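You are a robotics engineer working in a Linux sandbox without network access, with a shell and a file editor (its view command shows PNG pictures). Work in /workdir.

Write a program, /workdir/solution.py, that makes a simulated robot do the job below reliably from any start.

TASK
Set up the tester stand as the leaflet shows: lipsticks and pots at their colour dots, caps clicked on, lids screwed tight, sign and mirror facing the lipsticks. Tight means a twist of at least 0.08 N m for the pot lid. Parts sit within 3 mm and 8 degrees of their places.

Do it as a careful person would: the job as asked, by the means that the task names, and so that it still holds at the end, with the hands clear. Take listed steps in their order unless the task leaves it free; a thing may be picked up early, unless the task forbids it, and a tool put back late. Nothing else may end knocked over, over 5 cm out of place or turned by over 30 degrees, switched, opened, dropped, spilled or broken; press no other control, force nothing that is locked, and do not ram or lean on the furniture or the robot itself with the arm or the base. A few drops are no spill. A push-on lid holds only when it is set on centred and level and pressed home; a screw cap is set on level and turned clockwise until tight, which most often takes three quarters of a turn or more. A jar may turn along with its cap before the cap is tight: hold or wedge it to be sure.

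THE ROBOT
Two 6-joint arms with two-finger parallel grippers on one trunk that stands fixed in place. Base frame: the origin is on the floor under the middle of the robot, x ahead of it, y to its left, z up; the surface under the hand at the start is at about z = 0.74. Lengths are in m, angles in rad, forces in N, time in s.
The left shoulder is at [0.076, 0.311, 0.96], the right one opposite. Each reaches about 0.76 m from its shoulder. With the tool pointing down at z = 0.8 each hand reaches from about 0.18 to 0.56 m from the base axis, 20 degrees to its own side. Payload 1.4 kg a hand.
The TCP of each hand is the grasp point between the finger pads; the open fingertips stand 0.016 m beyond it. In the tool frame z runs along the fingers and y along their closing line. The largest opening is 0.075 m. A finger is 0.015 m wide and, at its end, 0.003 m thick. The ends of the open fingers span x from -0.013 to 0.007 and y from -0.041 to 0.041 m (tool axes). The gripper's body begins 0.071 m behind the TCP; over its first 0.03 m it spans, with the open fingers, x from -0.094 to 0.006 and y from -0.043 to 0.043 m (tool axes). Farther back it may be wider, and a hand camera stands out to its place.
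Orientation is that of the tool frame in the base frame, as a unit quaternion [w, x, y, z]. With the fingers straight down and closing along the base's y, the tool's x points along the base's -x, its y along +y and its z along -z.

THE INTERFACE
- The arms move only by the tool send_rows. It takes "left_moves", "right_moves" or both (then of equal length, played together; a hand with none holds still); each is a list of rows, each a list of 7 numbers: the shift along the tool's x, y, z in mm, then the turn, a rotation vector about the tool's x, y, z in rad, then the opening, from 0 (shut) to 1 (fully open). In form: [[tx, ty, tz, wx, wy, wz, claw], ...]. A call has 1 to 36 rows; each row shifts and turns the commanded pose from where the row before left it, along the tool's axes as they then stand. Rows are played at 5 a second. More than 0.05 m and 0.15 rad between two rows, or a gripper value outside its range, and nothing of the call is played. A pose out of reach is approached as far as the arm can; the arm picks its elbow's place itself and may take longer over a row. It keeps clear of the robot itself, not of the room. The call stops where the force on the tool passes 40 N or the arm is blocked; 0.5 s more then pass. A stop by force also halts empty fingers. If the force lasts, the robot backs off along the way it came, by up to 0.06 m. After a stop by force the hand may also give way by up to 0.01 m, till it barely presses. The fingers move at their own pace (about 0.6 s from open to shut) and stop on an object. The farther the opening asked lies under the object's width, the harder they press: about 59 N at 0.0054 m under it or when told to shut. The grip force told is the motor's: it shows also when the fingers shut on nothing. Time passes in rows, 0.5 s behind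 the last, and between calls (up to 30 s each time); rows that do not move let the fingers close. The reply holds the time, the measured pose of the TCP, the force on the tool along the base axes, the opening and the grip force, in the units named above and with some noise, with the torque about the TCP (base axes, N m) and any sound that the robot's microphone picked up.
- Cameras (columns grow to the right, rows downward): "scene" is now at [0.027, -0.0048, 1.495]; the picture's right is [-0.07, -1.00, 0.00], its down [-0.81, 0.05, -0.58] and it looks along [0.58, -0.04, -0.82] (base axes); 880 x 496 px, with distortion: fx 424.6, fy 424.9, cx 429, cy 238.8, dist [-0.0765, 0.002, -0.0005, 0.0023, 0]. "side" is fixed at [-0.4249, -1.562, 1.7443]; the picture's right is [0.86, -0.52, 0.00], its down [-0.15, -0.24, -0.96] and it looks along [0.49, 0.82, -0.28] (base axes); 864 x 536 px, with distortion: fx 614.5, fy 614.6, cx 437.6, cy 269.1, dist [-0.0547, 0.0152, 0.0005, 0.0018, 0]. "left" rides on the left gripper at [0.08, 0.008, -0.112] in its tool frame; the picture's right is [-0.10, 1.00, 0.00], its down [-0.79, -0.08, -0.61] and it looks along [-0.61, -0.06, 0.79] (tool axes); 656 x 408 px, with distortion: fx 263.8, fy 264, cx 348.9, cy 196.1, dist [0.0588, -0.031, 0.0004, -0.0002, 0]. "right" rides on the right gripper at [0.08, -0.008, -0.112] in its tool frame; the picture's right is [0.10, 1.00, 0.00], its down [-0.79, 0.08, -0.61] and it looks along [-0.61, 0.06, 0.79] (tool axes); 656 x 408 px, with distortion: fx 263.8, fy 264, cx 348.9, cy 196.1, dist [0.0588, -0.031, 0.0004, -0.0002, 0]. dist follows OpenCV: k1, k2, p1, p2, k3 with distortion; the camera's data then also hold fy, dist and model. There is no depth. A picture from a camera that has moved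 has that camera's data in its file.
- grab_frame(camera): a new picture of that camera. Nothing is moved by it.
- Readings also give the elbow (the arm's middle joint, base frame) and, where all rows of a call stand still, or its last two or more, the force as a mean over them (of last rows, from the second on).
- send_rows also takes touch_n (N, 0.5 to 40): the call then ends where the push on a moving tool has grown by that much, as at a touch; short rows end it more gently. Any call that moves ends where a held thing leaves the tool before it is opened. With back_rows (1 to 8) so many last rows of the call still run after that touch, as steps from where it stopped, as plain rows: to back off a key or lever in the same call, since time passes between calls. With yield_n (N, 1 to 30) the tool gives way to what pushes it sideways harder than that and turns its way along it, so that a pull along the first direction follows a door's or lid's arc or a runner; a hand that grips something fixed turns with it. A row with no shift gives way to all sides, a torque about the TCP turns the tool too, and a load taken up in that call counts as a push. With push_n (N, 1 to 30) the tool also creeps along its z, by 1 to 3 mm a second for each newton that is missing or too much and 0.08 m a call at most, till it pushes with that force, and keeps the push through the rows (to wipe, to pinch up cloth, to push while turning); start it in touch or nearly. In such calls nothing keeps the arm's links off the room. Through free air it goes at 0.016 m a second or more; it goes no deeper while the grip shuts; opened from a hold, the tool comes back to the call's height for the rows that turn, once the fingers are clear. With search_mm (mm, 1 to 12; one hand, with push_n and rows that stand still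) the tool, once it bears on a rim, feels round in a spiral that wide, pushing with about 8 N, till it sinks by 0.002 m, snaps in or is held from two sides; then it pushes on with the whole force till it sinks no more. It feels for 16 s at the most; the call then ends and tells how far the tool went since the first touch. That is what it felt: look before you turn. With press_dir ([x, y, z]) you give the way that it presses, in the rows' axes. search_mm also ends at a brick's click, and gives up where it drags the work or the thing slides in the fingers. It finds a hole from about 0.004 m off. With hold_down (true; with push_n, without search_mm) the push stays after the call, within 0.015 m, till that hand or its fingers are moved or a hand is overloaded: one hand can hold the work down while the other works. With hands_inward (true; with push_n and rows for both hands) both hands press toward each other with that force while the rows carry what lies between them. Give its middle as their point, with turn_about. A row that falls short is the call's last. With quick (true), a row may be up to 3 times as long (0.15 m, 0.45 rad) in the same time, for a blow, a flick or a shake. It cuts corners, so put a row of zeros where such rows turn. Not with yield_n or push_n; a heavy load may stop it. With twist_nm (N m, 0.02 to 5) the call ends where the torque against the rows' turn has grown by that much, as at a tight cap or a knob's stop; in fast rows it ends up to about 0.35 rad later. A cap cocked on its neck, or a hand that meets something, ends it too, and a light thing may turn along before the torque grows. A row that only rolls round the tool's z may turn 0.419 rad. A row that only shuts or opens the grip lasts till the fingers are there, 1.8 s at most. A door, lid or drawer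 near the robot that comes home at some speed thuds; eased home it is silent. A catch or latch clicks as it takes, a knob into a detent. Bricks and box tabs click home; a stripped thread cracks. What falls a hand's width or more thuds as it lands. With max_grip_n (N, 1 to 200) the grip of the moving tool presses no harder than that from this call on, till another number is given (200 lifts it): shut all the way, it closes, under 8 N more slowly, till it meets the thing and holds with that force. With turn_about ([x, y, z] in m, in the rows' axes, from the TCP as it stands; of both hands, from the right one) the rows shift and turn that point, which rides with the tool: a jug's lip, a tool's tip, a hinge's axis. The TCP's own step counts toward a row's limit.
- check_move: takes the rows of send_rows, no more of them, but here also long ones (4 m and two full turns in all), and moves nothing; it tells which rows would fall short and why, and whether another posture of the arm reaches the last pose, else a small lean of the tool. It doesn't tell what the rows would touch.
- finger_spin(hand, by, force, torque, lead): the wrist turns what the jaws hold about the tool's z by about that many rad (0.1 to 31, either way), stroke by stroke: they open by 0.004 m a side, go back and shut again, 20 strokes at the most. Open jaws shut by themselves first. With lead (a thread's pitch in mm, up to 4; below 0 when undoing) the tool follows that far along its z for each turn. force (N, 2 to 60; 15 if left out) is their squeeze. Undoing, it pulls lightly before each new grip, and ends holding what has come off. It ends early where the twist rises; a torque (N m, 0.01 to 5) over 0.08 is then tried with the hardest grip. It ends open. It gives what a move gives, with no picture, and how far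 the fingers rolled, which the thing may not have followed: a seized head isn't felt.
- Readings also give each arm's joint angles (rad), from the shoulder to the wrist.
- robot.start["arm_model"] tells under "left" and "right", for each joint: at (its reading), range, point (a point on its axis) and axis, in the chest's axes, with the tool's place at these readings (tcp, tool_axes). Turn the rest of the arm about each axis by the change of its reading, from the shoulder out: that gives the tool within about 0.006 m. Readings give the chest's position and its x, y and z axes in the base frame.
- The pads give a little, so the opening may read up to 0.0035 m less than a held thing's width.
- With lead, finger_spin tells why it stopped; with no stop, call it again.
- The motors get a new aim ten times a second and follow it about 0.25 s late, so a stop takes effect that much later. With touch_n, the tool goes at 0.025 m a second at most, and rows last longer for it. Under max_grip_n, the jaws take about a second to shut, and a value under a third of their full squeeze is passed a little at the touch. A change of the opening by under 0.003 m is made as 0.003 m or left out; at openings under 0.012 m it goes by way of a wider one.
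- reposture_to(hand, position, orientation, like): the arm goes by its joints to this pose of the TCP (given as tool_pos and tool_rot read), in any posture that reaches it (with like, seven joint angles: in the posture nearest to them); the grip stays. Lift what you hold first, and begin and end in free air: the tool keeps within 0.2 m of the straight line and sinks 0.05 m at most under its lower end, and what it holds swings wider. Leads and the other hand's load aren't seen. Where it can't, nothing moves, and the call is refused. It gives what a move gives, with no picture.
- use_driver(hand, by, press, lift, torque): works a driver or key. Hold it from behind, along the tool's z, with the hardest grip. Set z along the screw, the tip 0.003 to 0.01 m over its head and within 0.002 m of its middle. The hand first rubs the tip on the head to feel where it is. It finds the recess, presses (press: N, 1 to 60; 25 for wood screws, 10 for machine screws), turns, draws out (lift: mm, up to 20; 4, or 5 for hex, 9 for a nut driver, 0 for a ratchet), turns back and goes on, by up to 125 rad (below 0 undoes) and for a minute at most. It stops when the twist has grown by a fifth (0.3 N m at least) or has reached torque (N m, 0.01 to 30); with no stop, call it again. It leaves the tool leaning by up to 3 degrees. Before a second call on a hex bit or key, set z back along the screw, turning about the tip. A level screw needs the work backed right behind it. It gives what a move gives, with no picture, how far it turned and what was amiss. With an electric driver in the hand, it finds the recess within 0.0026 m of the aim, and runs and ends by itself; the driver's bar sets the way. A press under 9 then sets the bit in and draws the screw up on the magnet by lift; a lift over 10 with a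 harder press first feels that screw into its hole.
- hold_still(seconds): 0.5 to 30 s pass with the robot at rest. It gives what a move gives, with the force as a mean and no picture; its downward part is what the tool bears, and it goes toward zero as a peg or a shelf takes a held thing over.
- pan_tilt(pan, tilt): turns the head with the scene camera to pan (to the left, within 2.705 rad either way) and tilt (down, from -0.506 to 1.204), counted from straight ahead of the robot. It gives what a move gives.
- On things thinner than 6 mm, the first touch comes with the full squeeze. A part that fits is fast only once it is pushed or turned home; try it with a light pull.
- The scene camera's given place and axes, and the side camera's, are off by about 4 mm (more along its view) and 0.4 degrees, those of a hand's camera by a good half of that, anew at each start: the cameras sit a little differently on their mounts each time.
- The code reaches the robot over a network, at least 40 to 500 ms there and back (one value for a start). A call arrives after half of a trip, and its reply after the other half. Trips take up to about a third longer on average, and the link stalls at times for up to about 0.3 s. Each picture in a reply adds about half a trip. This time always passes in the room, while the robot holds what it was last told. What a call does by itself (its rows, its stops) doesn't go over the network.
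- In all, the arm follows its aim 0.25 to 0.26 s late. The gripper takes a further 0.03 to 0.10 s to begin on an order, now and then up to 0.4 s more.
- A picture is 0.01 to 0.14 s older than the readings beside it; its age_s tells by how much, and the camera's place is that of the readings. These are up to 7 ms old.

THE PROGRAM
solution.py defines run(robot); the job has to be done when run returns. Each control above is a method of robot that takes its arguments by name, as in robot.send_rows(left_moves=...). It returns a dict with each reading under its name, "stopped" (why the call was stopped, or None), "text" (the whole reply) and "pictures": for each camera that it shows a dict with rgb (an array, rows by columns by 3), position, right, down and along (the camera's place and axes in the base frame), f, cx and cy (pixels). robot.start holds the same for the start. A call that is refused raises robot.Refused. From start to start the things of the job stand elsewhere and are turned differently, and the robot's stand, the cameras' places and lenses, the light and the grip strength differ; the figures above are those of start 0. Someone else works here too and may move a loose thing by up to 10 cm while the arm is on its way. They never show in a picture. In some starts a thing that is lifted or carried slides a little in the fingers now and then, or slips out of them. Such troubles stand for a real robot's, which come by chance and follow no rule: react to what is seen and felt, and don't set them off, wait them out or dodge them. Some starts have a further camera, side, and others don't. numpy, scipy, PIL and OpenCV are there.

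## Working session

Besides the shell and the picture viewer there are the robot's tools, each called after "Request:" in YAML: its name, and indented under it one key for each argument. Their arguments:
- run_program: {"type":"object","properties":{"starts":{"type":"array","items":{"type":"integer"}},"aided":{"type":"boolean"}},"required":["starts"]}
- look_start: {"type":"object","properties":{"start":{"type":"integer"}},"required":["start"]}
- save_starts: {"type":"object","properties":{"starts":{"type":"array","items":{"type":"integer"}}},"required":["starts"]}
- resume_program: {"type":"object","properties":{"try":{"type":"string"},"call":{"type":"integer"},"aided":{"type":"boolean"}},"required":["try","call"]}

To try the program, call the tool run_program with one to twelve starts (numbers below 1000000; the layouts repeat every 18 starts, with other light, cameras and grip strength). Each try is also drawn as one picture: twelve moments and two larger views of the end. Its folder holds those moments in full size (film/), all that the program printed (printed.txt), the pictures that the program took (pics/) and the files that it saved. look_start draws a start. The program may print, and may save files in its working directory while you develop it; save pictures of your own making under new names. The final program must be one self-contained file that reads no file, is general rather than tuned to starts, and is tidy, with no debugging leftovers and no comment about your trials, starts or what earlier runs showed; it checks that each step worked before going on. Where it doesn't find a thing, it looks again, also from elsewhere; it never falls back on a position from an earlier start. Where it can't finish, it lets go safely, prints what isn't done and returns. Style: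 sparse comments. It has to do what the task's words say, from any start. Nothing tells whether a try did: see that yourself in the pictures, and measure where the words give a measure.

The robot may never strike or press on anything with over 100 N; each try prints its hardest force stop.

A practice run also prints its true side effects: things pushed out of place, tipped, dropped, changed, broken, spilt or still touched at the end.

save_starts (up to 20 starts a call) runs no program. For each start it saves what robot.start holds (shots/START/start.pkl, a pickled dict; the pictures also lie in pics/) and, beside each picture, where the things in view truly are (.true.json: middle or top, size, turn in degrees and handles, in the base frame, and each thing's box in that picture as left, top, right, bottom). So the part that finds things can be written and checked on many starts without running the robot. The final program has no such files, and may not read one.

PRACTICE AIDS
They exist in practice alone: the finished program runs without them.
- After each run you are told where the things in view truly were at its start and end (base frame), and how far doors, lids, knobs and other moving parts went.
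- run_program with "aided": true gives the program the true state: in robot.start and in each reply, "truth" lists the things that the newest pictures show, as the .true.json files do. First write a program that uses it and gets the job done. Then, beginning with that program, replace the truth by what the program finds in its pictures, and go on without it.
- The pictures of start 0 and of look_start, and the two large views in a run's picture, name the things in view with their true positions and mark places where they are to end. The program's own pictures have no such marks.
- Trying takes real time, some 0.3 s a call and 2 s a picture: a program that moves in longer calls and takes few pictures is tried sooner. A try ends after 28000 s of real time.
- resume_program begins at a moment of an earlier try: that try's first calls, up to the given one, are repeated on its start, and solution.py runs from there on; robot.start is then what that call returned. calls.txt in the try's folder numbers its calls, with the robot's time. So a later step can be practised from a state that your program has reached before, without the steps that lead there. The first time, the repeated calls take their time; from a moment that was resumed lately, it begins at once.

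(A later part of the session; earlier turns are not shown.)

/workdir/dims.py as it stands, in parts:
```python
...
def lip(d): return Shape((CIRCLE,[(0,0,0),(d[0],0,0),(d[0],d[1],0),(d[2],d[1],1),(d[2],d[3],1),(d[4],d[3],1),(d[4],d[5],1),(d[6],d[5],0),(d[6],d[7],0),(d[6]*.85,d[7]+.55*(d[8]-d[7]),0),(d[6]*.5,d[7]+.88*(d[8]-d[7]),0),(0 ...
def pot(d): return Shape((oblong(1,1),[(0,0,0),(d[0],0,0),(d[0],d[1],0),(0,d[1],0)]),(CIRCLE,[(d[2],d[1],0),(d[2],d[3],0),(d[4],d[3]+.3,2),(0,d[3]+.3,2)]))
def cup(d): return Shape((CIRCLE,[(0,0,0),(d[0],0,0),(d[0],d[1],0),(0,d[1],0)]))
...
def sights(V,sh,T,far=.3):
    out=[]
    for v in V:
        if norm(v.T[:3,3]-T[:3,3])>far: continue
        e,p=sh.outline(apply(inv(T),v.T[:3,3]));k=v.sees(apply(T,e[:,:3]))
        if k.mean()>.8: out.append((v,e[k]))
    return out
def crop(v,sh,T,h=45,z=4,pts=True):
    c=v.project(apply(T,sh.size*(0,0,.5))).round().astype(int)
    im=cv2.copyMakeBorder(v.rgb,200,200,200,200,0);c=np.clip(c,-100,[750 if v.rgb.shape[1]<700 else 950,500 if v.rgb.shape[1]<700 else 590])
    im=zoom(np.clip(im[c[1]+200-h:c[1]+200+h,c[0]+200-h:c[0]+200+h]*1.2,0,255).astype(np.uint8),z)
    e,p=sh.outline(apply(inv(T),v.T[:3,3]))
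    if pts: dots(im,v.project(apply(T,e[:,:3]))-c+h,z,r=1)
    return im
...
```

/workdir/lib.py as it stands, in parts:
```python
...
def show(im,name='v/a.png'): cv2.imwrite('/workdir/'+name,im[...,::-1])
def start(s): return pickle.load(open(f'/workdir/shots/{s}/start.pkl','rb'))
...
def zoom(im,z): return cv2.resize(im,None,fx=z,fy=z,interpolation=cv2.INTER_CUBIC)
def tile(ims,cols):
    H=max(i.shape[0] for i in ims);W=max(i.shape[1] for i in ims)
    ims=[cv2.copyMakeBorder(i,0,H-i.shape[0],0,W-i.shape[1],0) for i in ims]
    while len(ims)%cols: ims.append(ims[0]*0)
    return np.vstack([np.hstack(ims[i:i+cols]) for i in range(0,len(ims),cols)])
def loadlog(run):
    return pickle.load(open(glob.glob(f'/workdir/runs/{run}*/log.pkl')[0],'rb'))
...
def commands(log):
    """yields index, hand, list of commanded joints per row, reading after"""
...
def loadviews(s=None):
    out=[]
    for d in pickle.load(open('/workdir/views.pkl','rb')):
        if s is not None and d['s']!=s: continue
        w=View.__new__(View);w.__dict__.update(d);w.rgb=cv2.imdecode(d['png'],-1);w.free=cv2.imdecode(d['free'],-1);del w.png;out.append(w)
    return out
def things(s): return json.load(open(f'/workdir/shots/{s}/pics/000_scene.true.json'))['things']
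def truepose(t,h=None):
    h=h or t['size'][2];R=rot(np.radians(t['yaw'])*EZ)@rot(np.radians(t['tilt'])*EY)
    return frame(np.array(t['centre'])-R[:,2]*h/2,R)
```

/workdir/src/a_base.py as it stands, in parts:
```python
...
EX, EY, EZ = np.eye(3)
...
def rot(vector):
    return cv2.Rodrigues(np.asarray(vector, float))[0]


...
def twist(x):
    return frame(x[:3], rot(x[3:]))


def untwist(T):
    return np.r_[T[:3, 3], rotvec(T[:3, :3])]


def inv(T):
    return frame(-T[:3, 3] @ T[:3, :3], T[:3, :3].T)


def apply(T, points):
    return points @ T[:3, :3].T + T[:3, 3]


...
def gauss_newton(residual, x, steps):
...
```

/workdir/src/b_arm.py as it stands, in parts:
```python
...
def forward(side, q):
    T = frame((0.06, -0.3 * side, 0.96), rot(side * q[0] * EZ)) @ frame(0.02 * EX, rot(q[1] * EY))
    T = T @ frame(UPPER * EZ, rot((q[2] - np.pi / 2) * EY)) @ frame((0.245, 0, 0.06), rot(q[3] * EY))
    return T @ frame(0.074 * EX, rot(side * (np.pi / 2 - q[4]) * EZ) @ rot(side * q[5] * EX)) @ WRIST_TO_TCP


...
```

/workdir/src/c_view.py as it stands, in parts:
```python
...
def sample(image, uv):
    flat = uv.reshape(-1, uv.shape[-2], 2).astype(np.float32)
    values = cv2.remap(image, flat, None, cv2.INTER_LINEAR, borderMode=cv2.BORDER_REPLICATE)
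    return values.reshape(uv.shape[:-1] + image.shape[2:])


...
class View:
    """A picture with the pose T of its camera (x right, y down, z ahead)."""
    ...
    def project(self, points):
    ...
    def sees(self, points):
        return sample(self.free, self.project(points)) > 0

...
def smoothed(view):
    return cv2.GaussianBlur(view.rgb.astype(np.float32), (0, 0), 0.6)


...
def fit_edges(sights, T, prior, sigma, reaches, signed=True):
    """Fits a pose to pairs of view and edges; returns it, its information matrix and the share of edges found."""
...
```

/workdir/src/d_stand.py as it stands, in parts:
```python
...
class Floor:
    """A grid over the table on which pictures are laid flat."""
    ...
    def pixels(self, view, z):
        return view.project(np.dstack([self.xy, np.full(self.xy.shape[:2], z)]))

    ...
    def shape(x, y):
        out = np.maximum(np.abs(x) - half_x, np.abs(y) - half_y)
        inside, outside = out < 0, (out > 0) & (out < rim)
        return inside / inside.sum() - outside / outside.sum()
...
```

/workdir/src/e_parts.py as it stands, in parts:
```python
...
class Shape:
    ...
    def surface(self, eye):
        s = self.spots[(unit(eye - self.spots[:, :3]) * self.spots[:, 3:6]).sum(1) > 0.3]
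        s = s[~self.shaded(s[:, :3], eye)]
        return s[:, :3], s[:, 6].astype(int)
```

View /workdir/v/a.png

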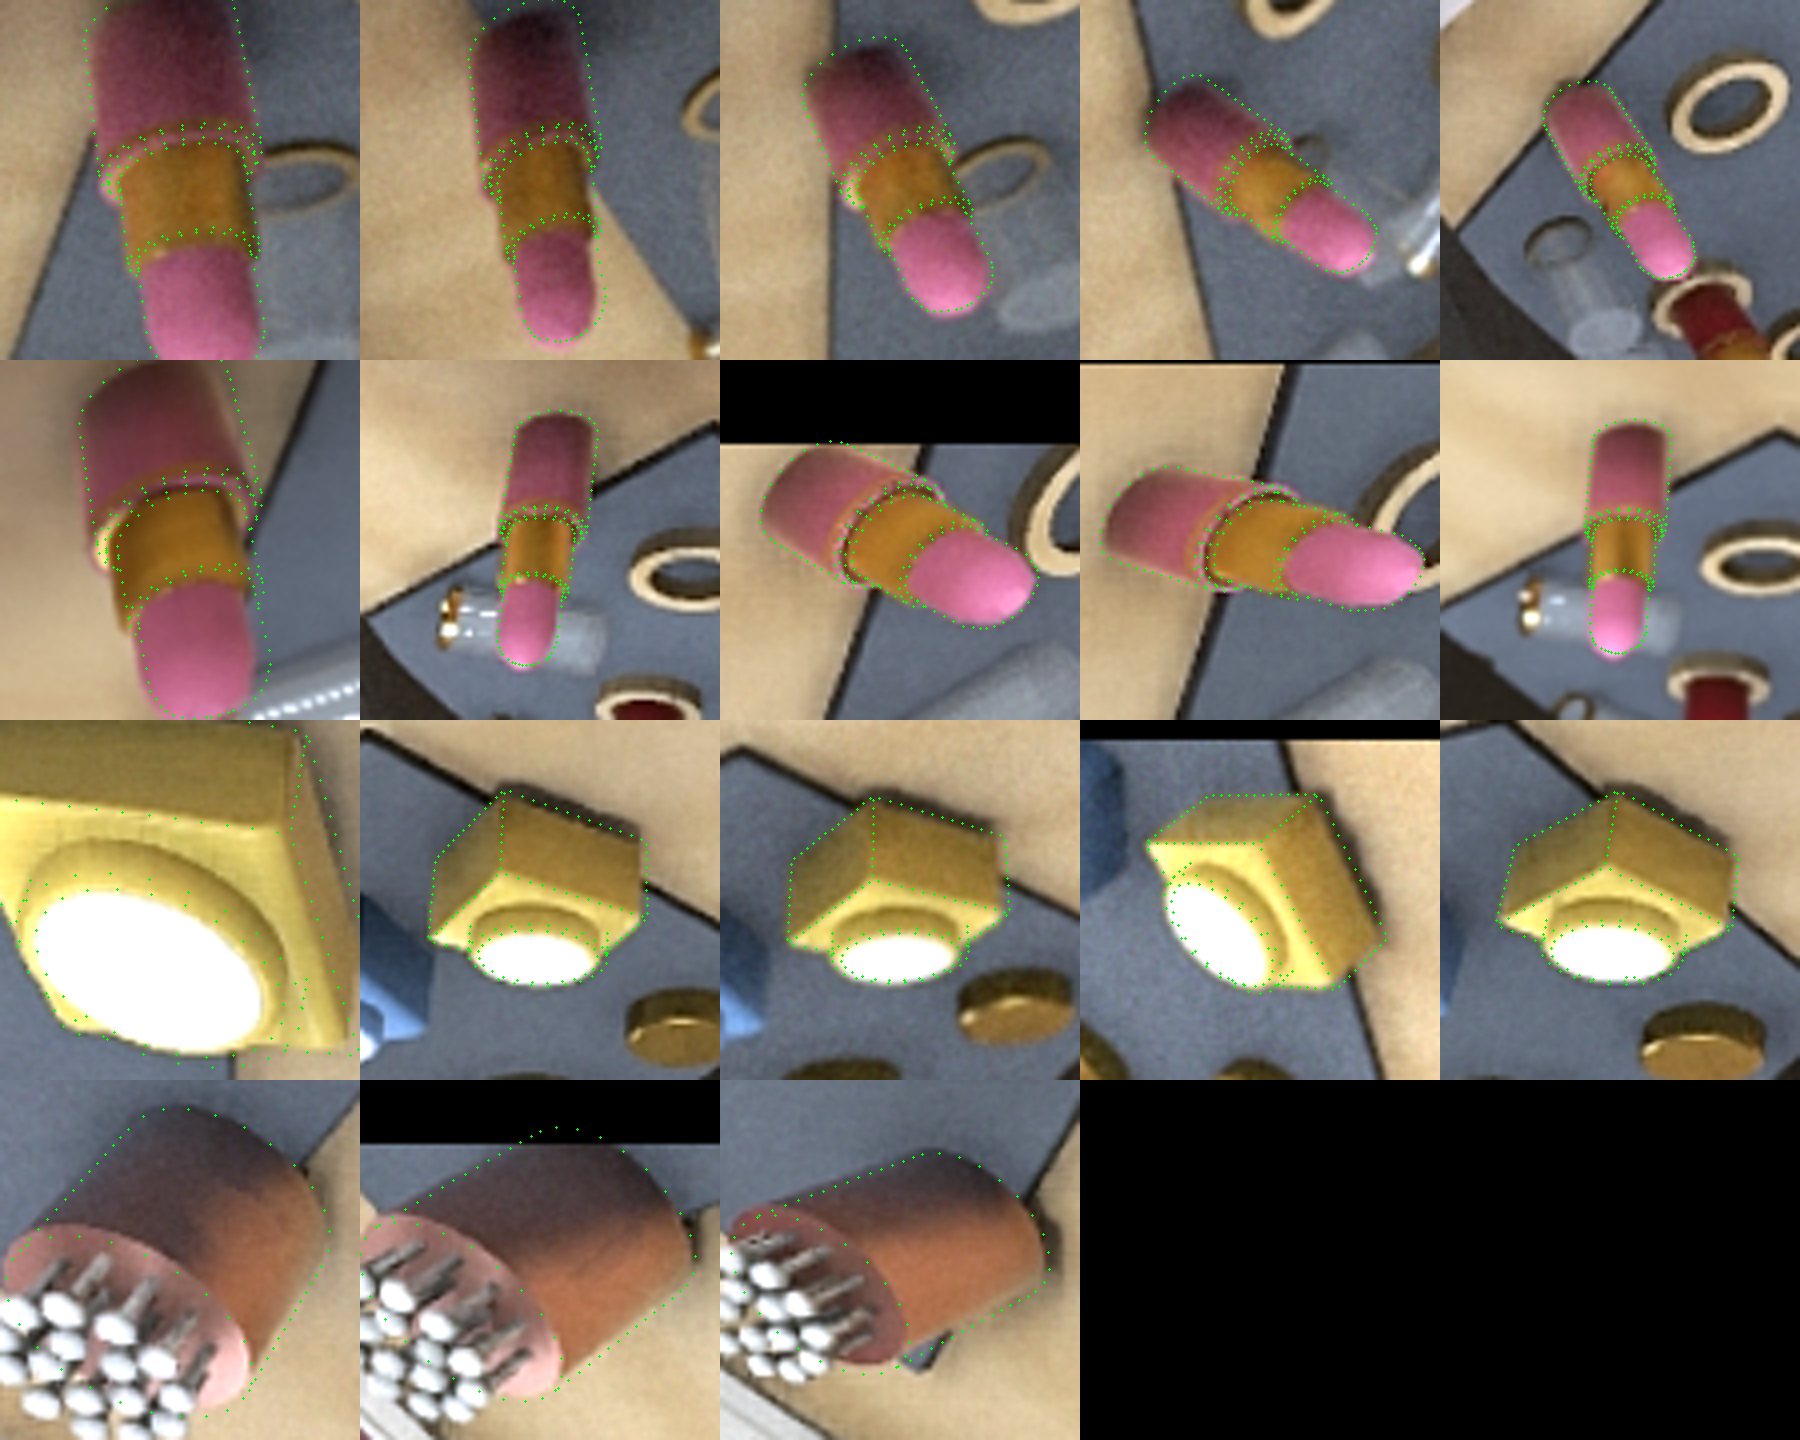

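```bash
cd /workdir; cat > t.py <<'E'
from lib import *
for run in ('007_start0','007_start8','008_start0'):
    log=loadlog(run)
    for i,h,qs,q0,q1,r in commands(log):
        if 'out of reach' in r['text']:
            print(run,i,h,[l for l in r['text'].split('\n') if 'out of reach' in l],[k for k in r if 'reach' in k]);print(qs[:4],qs[-1],'from',q0,'to',q1);print(log[i][1][h+'_moves'][:2], log[i-1][0])
E
python t.py | cut -c1-400
```

```text
007_start0 66 right ["right hand out of reach, approached as far as the arm can: row 1 (row 1: the arm can't take that pose from this posture; short by 0.0 m and 0.07 rad)"] ['right hand out of reach, approached as far as the arm can']
[[0.6787 0.9008 1.3341 0.9084 1.5546 0.6668]
 [0.6787 0.9008 1.3341 0.9084 1.5546 0.6668]] [0.6787 0.9008 1.3341 0.9084 1.5546 0.6668] from [0.648  0.8874 1.3561 0.9599 1.578  0.668 ] to [0.6458 0.8867 1.3576 0.9617 1.5811 0.668 ]
[[0.0, 0.0, 0.0, 0.0, 0.0, 0.0, 0.6133333333333334]] send_rows
007_start0 68 right ['right hand out of reach, approached as far as the arm can: row 3 (row 3: joint 4 at its end (1 is at the shoulder); short by 0.013 m and 0.017 rad)'] ['right hand out of reach, approached as far as the arm can']
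[[0.6787 0.7967 1.2716 1.094  1.5546 0.6668]
 [0.6826 0.8065 1.1582 1.2119 1.5669 0.6754]
 [0.6865 0.8162 1.0447 1.3298 1.5793 0.6839]
 [0.6904 0.8259 0.9313 1.4477 1.5916 0.6925]] [-0.8447  0.1357  1.7164  1.2304  1.5523 -0.0366] from [0.6862 0.8919 1.1588 1.1959 1.5799 0.7   ] to [0.6951 0.9141 0.8009 1.5065 1.5919 0.724 ]
[[-2.4582389770813617, 2.2805935349076054, -24.043812717798318, 0.01861199756766648, 0.0034139307461417403, 0.004809832496466914, 0.6133333333333334], [-0.24827343237454613, 0.1671658826906744, -24.453483104315833, 0.01865394901499429, 0.0031818899934357224, 0.00463620020569314, 0.6133333333333334]] send_rows
```

```bash
cd /workdir; cat > t.py <<'E'
from lib import *
log=loadlog('007_start0')
for i,h,qs,q0,q1,r in commands(log):
    if 55<=i<=68:
        print(i,h,len(qs)-1,{k:v for k,v in log[i][1].items() if 'moves' not in k},'t',r['clock'],'w',r[h+'_gripper_width'],'F',r[h+'_force'],'cmd',qs[-1].round(3),'lead',((qs[-1]-q1)*1e3).round(0),(untwist(inv(forward(1,q1))@forward(1,qs[-1]))*1e3).round(0))
print(log[66][2]['text'])
E
python t.py | cut -c1-400
```

```text
55 right 2 {} t 97.7 w 0.0462 F [4.2, 2.7, -1.1] cmd [0.639 0.78  1.421 0.987 1.573 0.719] lead [  3. -30.   7.  18.   9.   9.] [  2.  -1. -10.   4. -10.   6.]
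56 right 2 {} t 98.7 w 0.0462 F [3.7, 2.7, -1.9] cmd [0.639 0.778 1.421 0.988 1.544 0.719] lead [  2. -32.   7.   9. -11.   7.] [  2.   2. -11. -19.  -5.   4.]
58 right 5 {} t 100.5 w 0.0462 F [0.5, 1.2, 2.5] cmd [0.639 0.867 1.451 0.876 1.575 0.719] lead [  3.  23.  17. -21.   9.   5.] [ 4. -3. 13. 20.  9.  2.]
59 right 2 {} t 101.6 w 0.0462 F [-0.2, 0.0, 2.4] cmd [0.639 0.867 1.456 0.922 1.546 0.719] lead [  3.  23.  16.  13. -14.   7.] [12. -5. 11. 24. 48.  5.]
60 right 1 {'max_grip_n': 200} t 103.1 w 0.0264 F [1.2, 0.2, 5.0] cmd [0.639 0.867 1.456 0.922 1.546 0.719] lead [  2.  22.  16.  11. -15.   7.] [11. -5. 11. 21. 47.  5.]
61 right 5 {} t 104.7 w 0.0264 F [-2.2, -1.4, -10.5] cmd [0.639 0.787 1.394 0.97  1.546 0.719] lead [  1. -56. -44.  56. -14.   7.] [ -5.   8. -33. -39. -24.   5.]
63 right 11 {} t 107.8 w 0.0264 F [-4.4, -7.2, -5.4] cmd [0.675 0.872 1.334 0.995 1.579 0.674] lead [ 25.   8. -49.  33.  -6. -19.] [  2.  12.  -8.  -9.  -4. -44.]
65 right 5 {} t 109.7 w 0.0264 F [-1.8, -7.5, 0.3] cmd [0.679 0.901 1.334 0.908 1.555 0.667] lead [ 31.  13. -22. -51. -23.  -1.] [ -3.  23.   2. -55. -33. -32.]
66 right 1 {'max_grip_n': 200} t 111.1 w 0.0462 F [0.4, 0.3, -0.7] cmd [0.679 0.901 1.334 0.908 1.555 0.667] lead [ 33.  14. -23. -53. -26.  -1.] [ -2.  25.   1. -59. -33. -34.]
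67 right 7 {} t 113.1 w 0.0462 F [-1.1, -1.9, -2.4] cmd [0.679 0.797 1.272 1.094 1.555 0.667] lead [  -8.  -95.  113. -102.  -25.  -33.] [ -0.   0. -11. -73. -49. -26.]
68 right 23 {} t 114.3 w 0.0462 F [-4.1, -5.0, -1.3] cmd [-0.845  0.136  1.716  1.23   1.552 -0.037] lead [-1540.  -778.   916.  -276.   -40.  -761.] [ 114. -507.  -21.  -75.  -80.  781.]
clock: 111.1
left_tool_pos: [0.2412, 0.5229, 0.9706]
left_tool_rot: [0.051, -0.369, 0.928, 0.033]
left_force: [1.4, 1.2, 0.0]
left_mean force: [1.0, 1.15, 0.45]
left_wrist_torque: [0.03, 0.0, -0.01]
left_gripper_width: 0.075
left_gripper_force: 0.1
left_joint angles: [-0.864, 0.112, 0.0, 1.73, 1.178, 1.583, -0.108]
left_elbow: [0.092, 0.3381, 1.222]
right_tool_pos: [0.367, -0.0367, 0.7831]
right_tool_rot: [-0.022, 0.011, 0.999, -0.024]
right_force: [0.4, 0.3, -0.7]
right_mean force: [0.23, 0.22, 0.32]
right_wrist_torque: [-0.01, 0.03, 0.03]
right_gripper_width: 0.0462
right_gripper_force: 0.1
right_joint angles: [0.646, 0.887, 0.0, 1.358, 0.962, 1.581, 0.668]
right_elbow: [0.239, -0.1649, 1.1271]
right hand out of reach, approached as far as the arm can: row 1 (row 1: the arm can't take that pose from this posture; short by 0.0 m and 0.07 rad)
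right joints allow a turn about the tool's z of: [1.396, -2.793]
chest position: [-0.0002, 0.0001, 0.9599]
chest axes: [[1.0, 0.0, 0.0], [0.0, 1.0, 0.0], [0.0, 0.0, 1.0]]
head pan, tilt: [-0.08, 1.0]
```

```bash
cd /workdir; cat >> lib.py <<'E'
def sceneview(s):
    """scene view with its pose corrected on the true boxes"""
    v=View(start(s)['pictures']['scene']);P=[];U=[]
    for t in things(s):
        if t['tilt']==0 and t['name'] in('tester lipstick','cream pot','swab cup','tester mirror','tester sign','tester stand'):
            C=np.array(list(itertools.product((-.5,.5),repeat=3)))*t['size']@rot(np.radians(t['yaw'])*EZ).T+t['centre'];P.append(C);b=t['box'];U.append([(b[0]+b[2])/2,(b[1]+b[3])/2])
    P=np.array(P);T0=v.T.copy()
    def res(x):
        v.T=T0@twist(x);u=v.project(P);return np.r_[((u.min(1)+u.max(1))/2-U).ravel(),x/([.012]*3+[.014]*3)]
    x,_=gauss_newton(res,np.zeros(6),3);res(x);return v
E
cat > t.py <<'E'
from dims import *
L=lip([9.3,30,8.6,32,7.3,48,6.2,62,68]);P=pot([18,27,14.5,36,12.5]);C=cup([16.4,50])
names=['','red','orange','pink','purple','brown','green','yellow','blue','cup']
data={}
def collect(v,sh,T,n,src):
    p,k=sh.surface(apply(inv(T),v.T[:3,3]));ok=v.sees(apply(T,p))
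    if ok.mean()<.9: return
    c=sample(smoothed(v),v.project(apply(T,p)))
    for pp,kk,cc in zip(p,k,c):
        if sh is L and pp[2]<.014: continue
        key='gold' if kk==1 else 'white' if kk==2 else n+('_base' if sh is L and pp[2]<.031 else '')
        data.setdefault((key,src),[]).append(cc)
ims=[]
for s in range(18):
    v=sceneview(s);th=things(s);row=[]
    print(s,[(t['name'][7:10],t['centre'][:2]) for t in th if t['name'] in('tester sign','tester mirror','swab cup')],len(th))
    if [t['name'] for t in th[1:6]]!=['tester lipstick']*5: print('odd',[t['name'] for t in th]);continue
    for i in range(1,10):
        sh=L if i<6 else P if i<9 else C
        T=truepose(th[i])
        if th[i]['tilt']==0:
            T=fit_edges(sights([v],sh,T,2),T,T,[.002,.002,1e-4,1e-4,1e-4,.01],(2,1.5),False)[0];collect(v,sh,T,names[i],'s')
        row.append(crop(v,sh,T,17,5,False))
    if s%2==0: ims+=row
show(tile(ims,9))
for s in (6,9,10,13):
    V=loadviews(s);th=things(s)
    for i in range(1,10):
        sh=L if i<6 else P if i<9 else C;T=truepose(th[i])
        if th[i]['tilt']: continue
        for sg in sights(V,sh,T,.33):
            T2,_,share=fit_edges([sg],T,T,[.002,.002,1e-3,1e-4,1e-4,.01],(3,2,1.5),False)
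            if share>.35: collect(sg[0],sh,T2,names[i],'h')
for k in sorted(data):
    c=np.array(data[k]);l=np.log(c+12);f=np.c_[l[:,0]-l[:,1],l[:,2]-l[:,1],l.mean(1)]
    print(k,len(c),np.median(c,0).round(),*[np.percentile(f[:,j],(10,50,90)).round(2) for j in range(3)])
pickle.dump(data,open('colours.pkl','wb'))
E
python t.py
```

```text
0 [('p', [0.65, -0.292]), ('sig', [0.655, 0.19]), ('mir', [0.655, -0.415])] 16Traceback (most recent call last):
  File "/workdir/t.py", line 15, in <module>
    v=sceneview(s);th=things(s);row=[]
  File "/workdir/lib.py", line 46, in sceneview
    C=np.array(list(itertools.product((-.5,.5),repeat=3)))*t['size']@rot(np.radians(t['yaw'])*EZ).T+t['centre'];P.append(C);b=t['box'];U.append([(b[0]+b[2])/2,(b[1]+b[3])/2])
                                                                                                                              ~^^^^^^^
KeyError: 'box'
```

View /workdir/v/a.png

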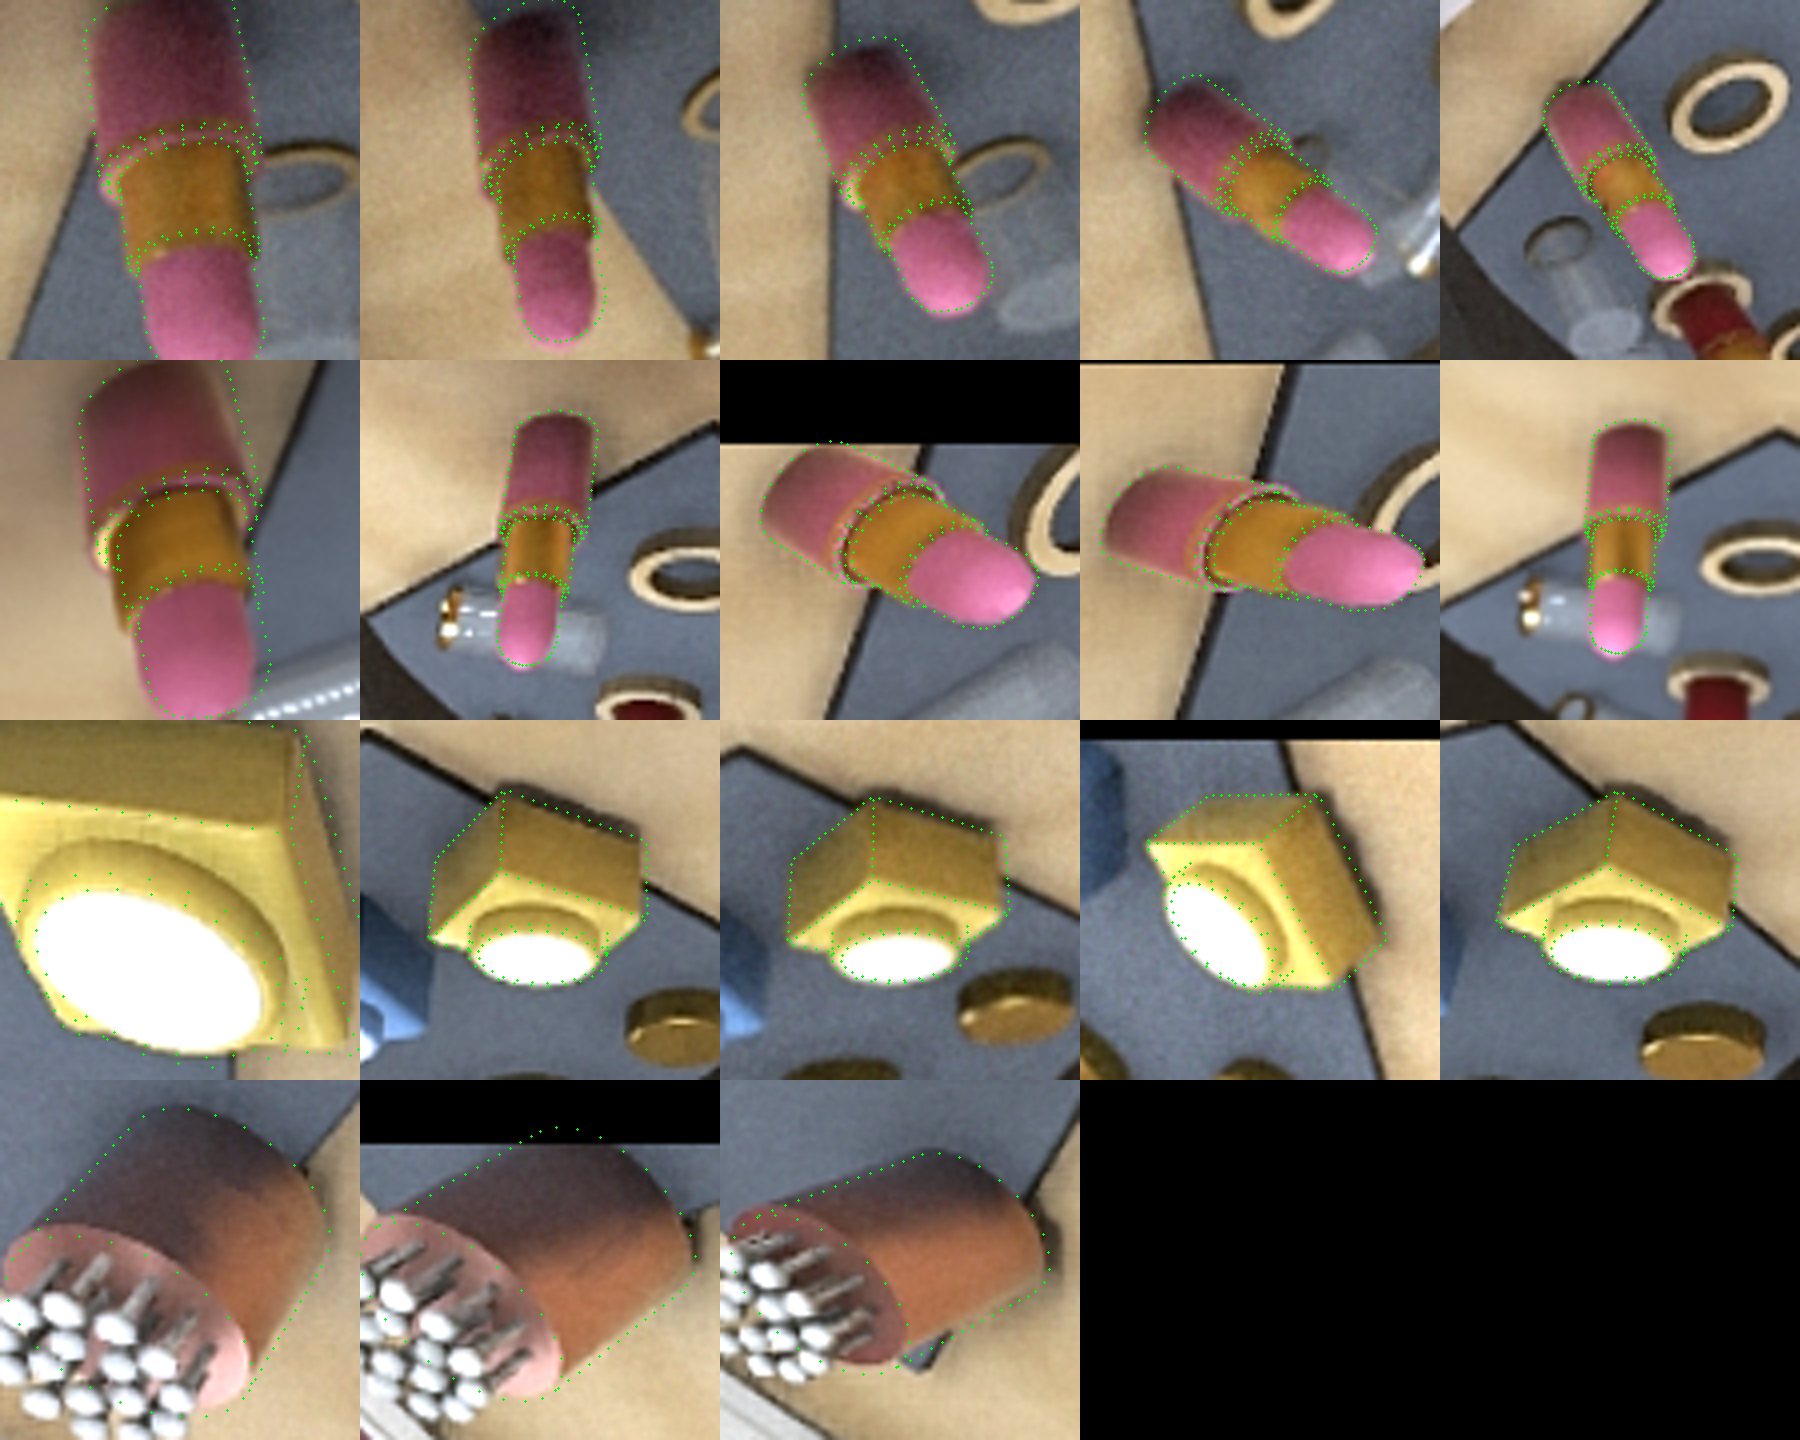

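```bash
cd /workdir; sed -i "s/if t\['tilt'\]==0 and t\['name'\] in/if 'box' in t and t['tilt']==0 and t['name'] in/" lib.py; sed -i "s/^    if \[t\['name'\] for t in th\[1:6\]\].*/    if [t['name'] for t in th[1:10]]!=['tester lipstick']*5+['cream pot']*3+['swab cup'] or any('box' not in t for t in th[:10]): print('odd');continue/" t.py; python t.py
```

```text
0 [('p', [0.65, -0.292]), ('sig', [0.655, 0.19]), ('mir', [0.655, -0.415])] 16
1 [('p', [0.602, -0.315]), ('sig', [0.655, 0.19]), ('mir', [0.655, -0.415])] 16
odd
2 [('p', [0.669, -0.253]), ('sig', [0.659, 0.197]), ('mir', [0.653, -0.403])] 16
3 [('p', [0.671, -0.221]), ('sig', [0.605, 0.24]), ('mir', [0.605, -0.365])] 16
4 [('p', [0.629, -0.29]), ('sig', [0.655, 0.19]), ('mir', [0.655, -0.415])] 16
5 [('p', [0.73, -0.338]), ('sig', [0.655, 0.19]), ('mir', [0.655, -0.415])] 16
6 [('p', [0.629, -0.266]), ('sig', [0.655, 0.19]), ('mir', [0.655, -0.415])] 16
7 [('p', [0.592, -0.233]), ('sig', [0.655, 0.24]), ('mir', [0.655, -0.365])] 16
8 [('p', [0.742, -0.342]), ('sig', [0.655, 0.19]), ('mir', [0.655, -0.415])] 16
9 [('p', [0.702, -0.467]), ('sig', [0.663, 0.193]), ('mir', [0.655, -0.415])] 16
10 [('p', [0.644, -0.326]), ('sig', [0.655, 0.19]), ('mir', [0.645, -0.416])] 16
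11 [('p', [0.69, -0.353]), ('sig', [0.605, 0.29]), ('mir', [0.605, -0.315])] 16
12 [('p', [0.657, -0.306]), ('sig', [0.655, 0.19]), ('mir', [0.655, -0.415])] 16
13 [('p', [0.633, -0.466]), ('sig', [0.655, 0.19]), ('mir', [0.668, -0.413])] 16
14 [('p', [0.721, -0.38]), ('sig', [0.654, 0.137]), ('mir', [0.655, -0.465])] 16
15 [('p', [0.603, -0.347]), ('sig', [0.655, 0.29]), ('mir', [0.646, -0.321])] 16
odd
16 [('p', [0.721, -0.268]), ('sig', [0.654, 0.181]), ('mir', [0.655, -0.415])] 16
17 [('p', [0.722, -0.22]), ('sig', [0.655, 0.29]), ('mir', [0.655, -0.315])] 16
('blue', 's') 363 [ 75. 105. 144.] [-0.3  -0.27 -0.2 ] [0.19 0.26 0.3 ] [4.27 4.76 5.04]
('brown', 's') 105 [111.  77.  34.] [0.28 0.33 0.41] [-0.84 -0.68 -0.42] [4.11 4.39 4.56]
('brown_base', 's') 49 [66. 50. 35.] [0.18 0.25 0.3 ] [-0.34 -0.29 -0.08] [3.84 4.11 4.32]
('cup', 'h') 30 [112.  87.  82.] [-0.01  0.09  0.27] [-0.09 -0.01  0.04] [4.26 4.62 5.35]
('cup', 's') 294 [95. 73. 64.] [0.01 0.18 0.32] [-0.17 -0.06  0.01] [4.13 4.49 4.89]
('gold', 'h') 78 [128.  87.  33.] [0.26 0.33 0.38] [-0.92 -0.78 -0.52] [4.05 4.43 4.66]
('gold', 's') 557 [104.  71.  36.] [0.25 0.33 0.42] [-0.8  -0.59 -0.22] [4.12 4.35 4.64]
('green', 's') 391 [ 82. 116.  84.] [-0.33 -0.29 -0.23] [-0.28 -0.23 -0.17] [4.16 4.65 4.94]
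('orange', 's') 84 [142.  91.  34.] [0.34 0.39 0.5 ] [-0.91 -0.8  -0.63] [4.31 4.49 4.59]
('orange_base', 's') 40 [106.  66.  40.] [0.33 0.42 0.5 ] [-0.45 -0.39 -0.3 ] [4.04 4.35 4.59]
('pink', 'h') 78 [138.  79.  93.] [0.37 0.55 0.59] [-0.19  0.17  0.23] [4.33 4.72 4.9 ]
('pink', 's') 116 [139.  89.  72.] [0.3  0.39 0.48] [-0.58 -0.22  0.01] [4.52 4.66 4.82]
('pink_base', 'h') 36 [107.  56.  66.] [0.43 0.54 0.59] [0.01 0.11 0.15] [4.14 4.45 4.66]
('pink_base', 's') 57 [98. 58. 59.] [0.26 0.45 0.51] [-0.11 -0.    0.14] [4.25 4.4  4.8 ]
('purple', 's') 128 [76. 56. 49.] [0.05 0.32 0.52] [-0.38  0.01  0.25] [4.08 4.28 4.45]
('purple_base', 's') 64 [49. 34. 38.] [0.17 0.31 0.4 ] [-0.1   0.06  0.34] [3.72 3.94 4.22]
('red', 's') 128 [103.  54.  34.] [0.33 0.46 0.89] [-0.57 -0.36 -0.1 ] [3.96 4.25 4.5 ]
('red_base', 's') 64 [71. 34. 27.] [0.34 0.53 0.7 ] [-0.25 -0.19 -0.02] [3.79 3.98 4.31]
('white', 'h') 96 [211. 216. 217.] [-0.03 -0.02 -0.01] [0.01 0.02 0.03] [5.23 5.42 5.56]
('white', 's') 1128 [229. 234. 237.] [-0.06 -0.02 -0.01] [-0.03  0.01  0.06] [5.45 5.5  5.54]
('yellow', 'h') 77 [122. 106.  53.] [0.09 0.13 0.18] [-0.68 -0.58 -0.48] [4.31 4.63 5.1 ]
('yellow', 's') 291 [162. 142.  67.] [0.09 0.12 0.18] [-0.7  -0.6  -0.48] [4.45 4.85 5.11]
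```

View /workdir/v/a.png

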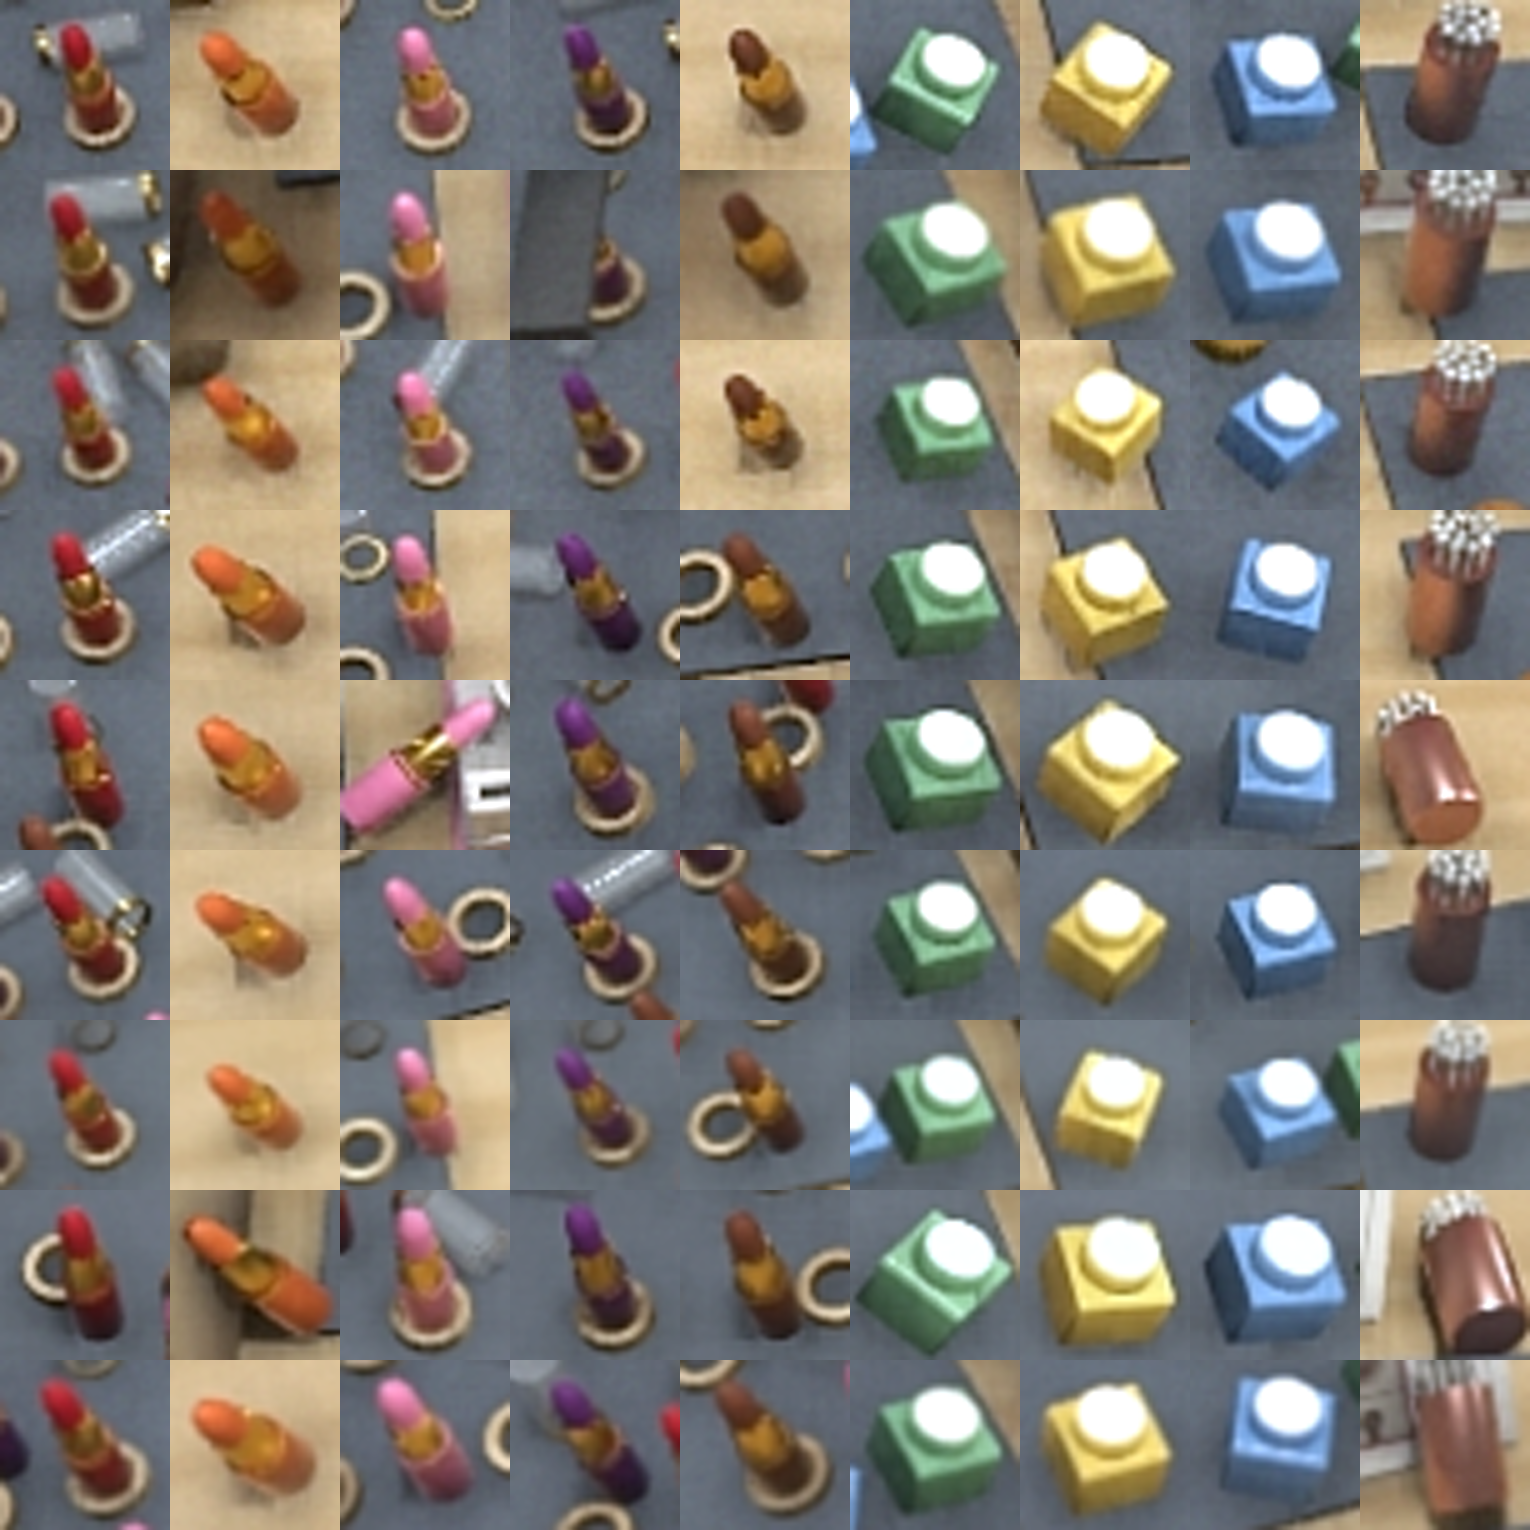

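```bash
cd /workdir; cat > t.py <<'E'
from lib import *
ims=[]
for s in (0,9,13,14,15,11):
    v=sceneview(s);fl=Floor(.002,(.3,.86),(-.8,.66));im=sample(v.rgb,fl.pixels(v,.83))[::-1,::-1].copy()
    for y in np.arange(-.8,.66,.1):
        for x in np.arange(.3,.86,.1): cv2.circle(im,(int(im.shape[1]-1-(y+.8)/.002),int(im.shape[0]-1-(x-.3)/.002)),1,(0,255,0),-1)
    ims.append(zoom(im,1.25))
show(tile(ims,2))
E
python t.py
```

```text
(no output)
```

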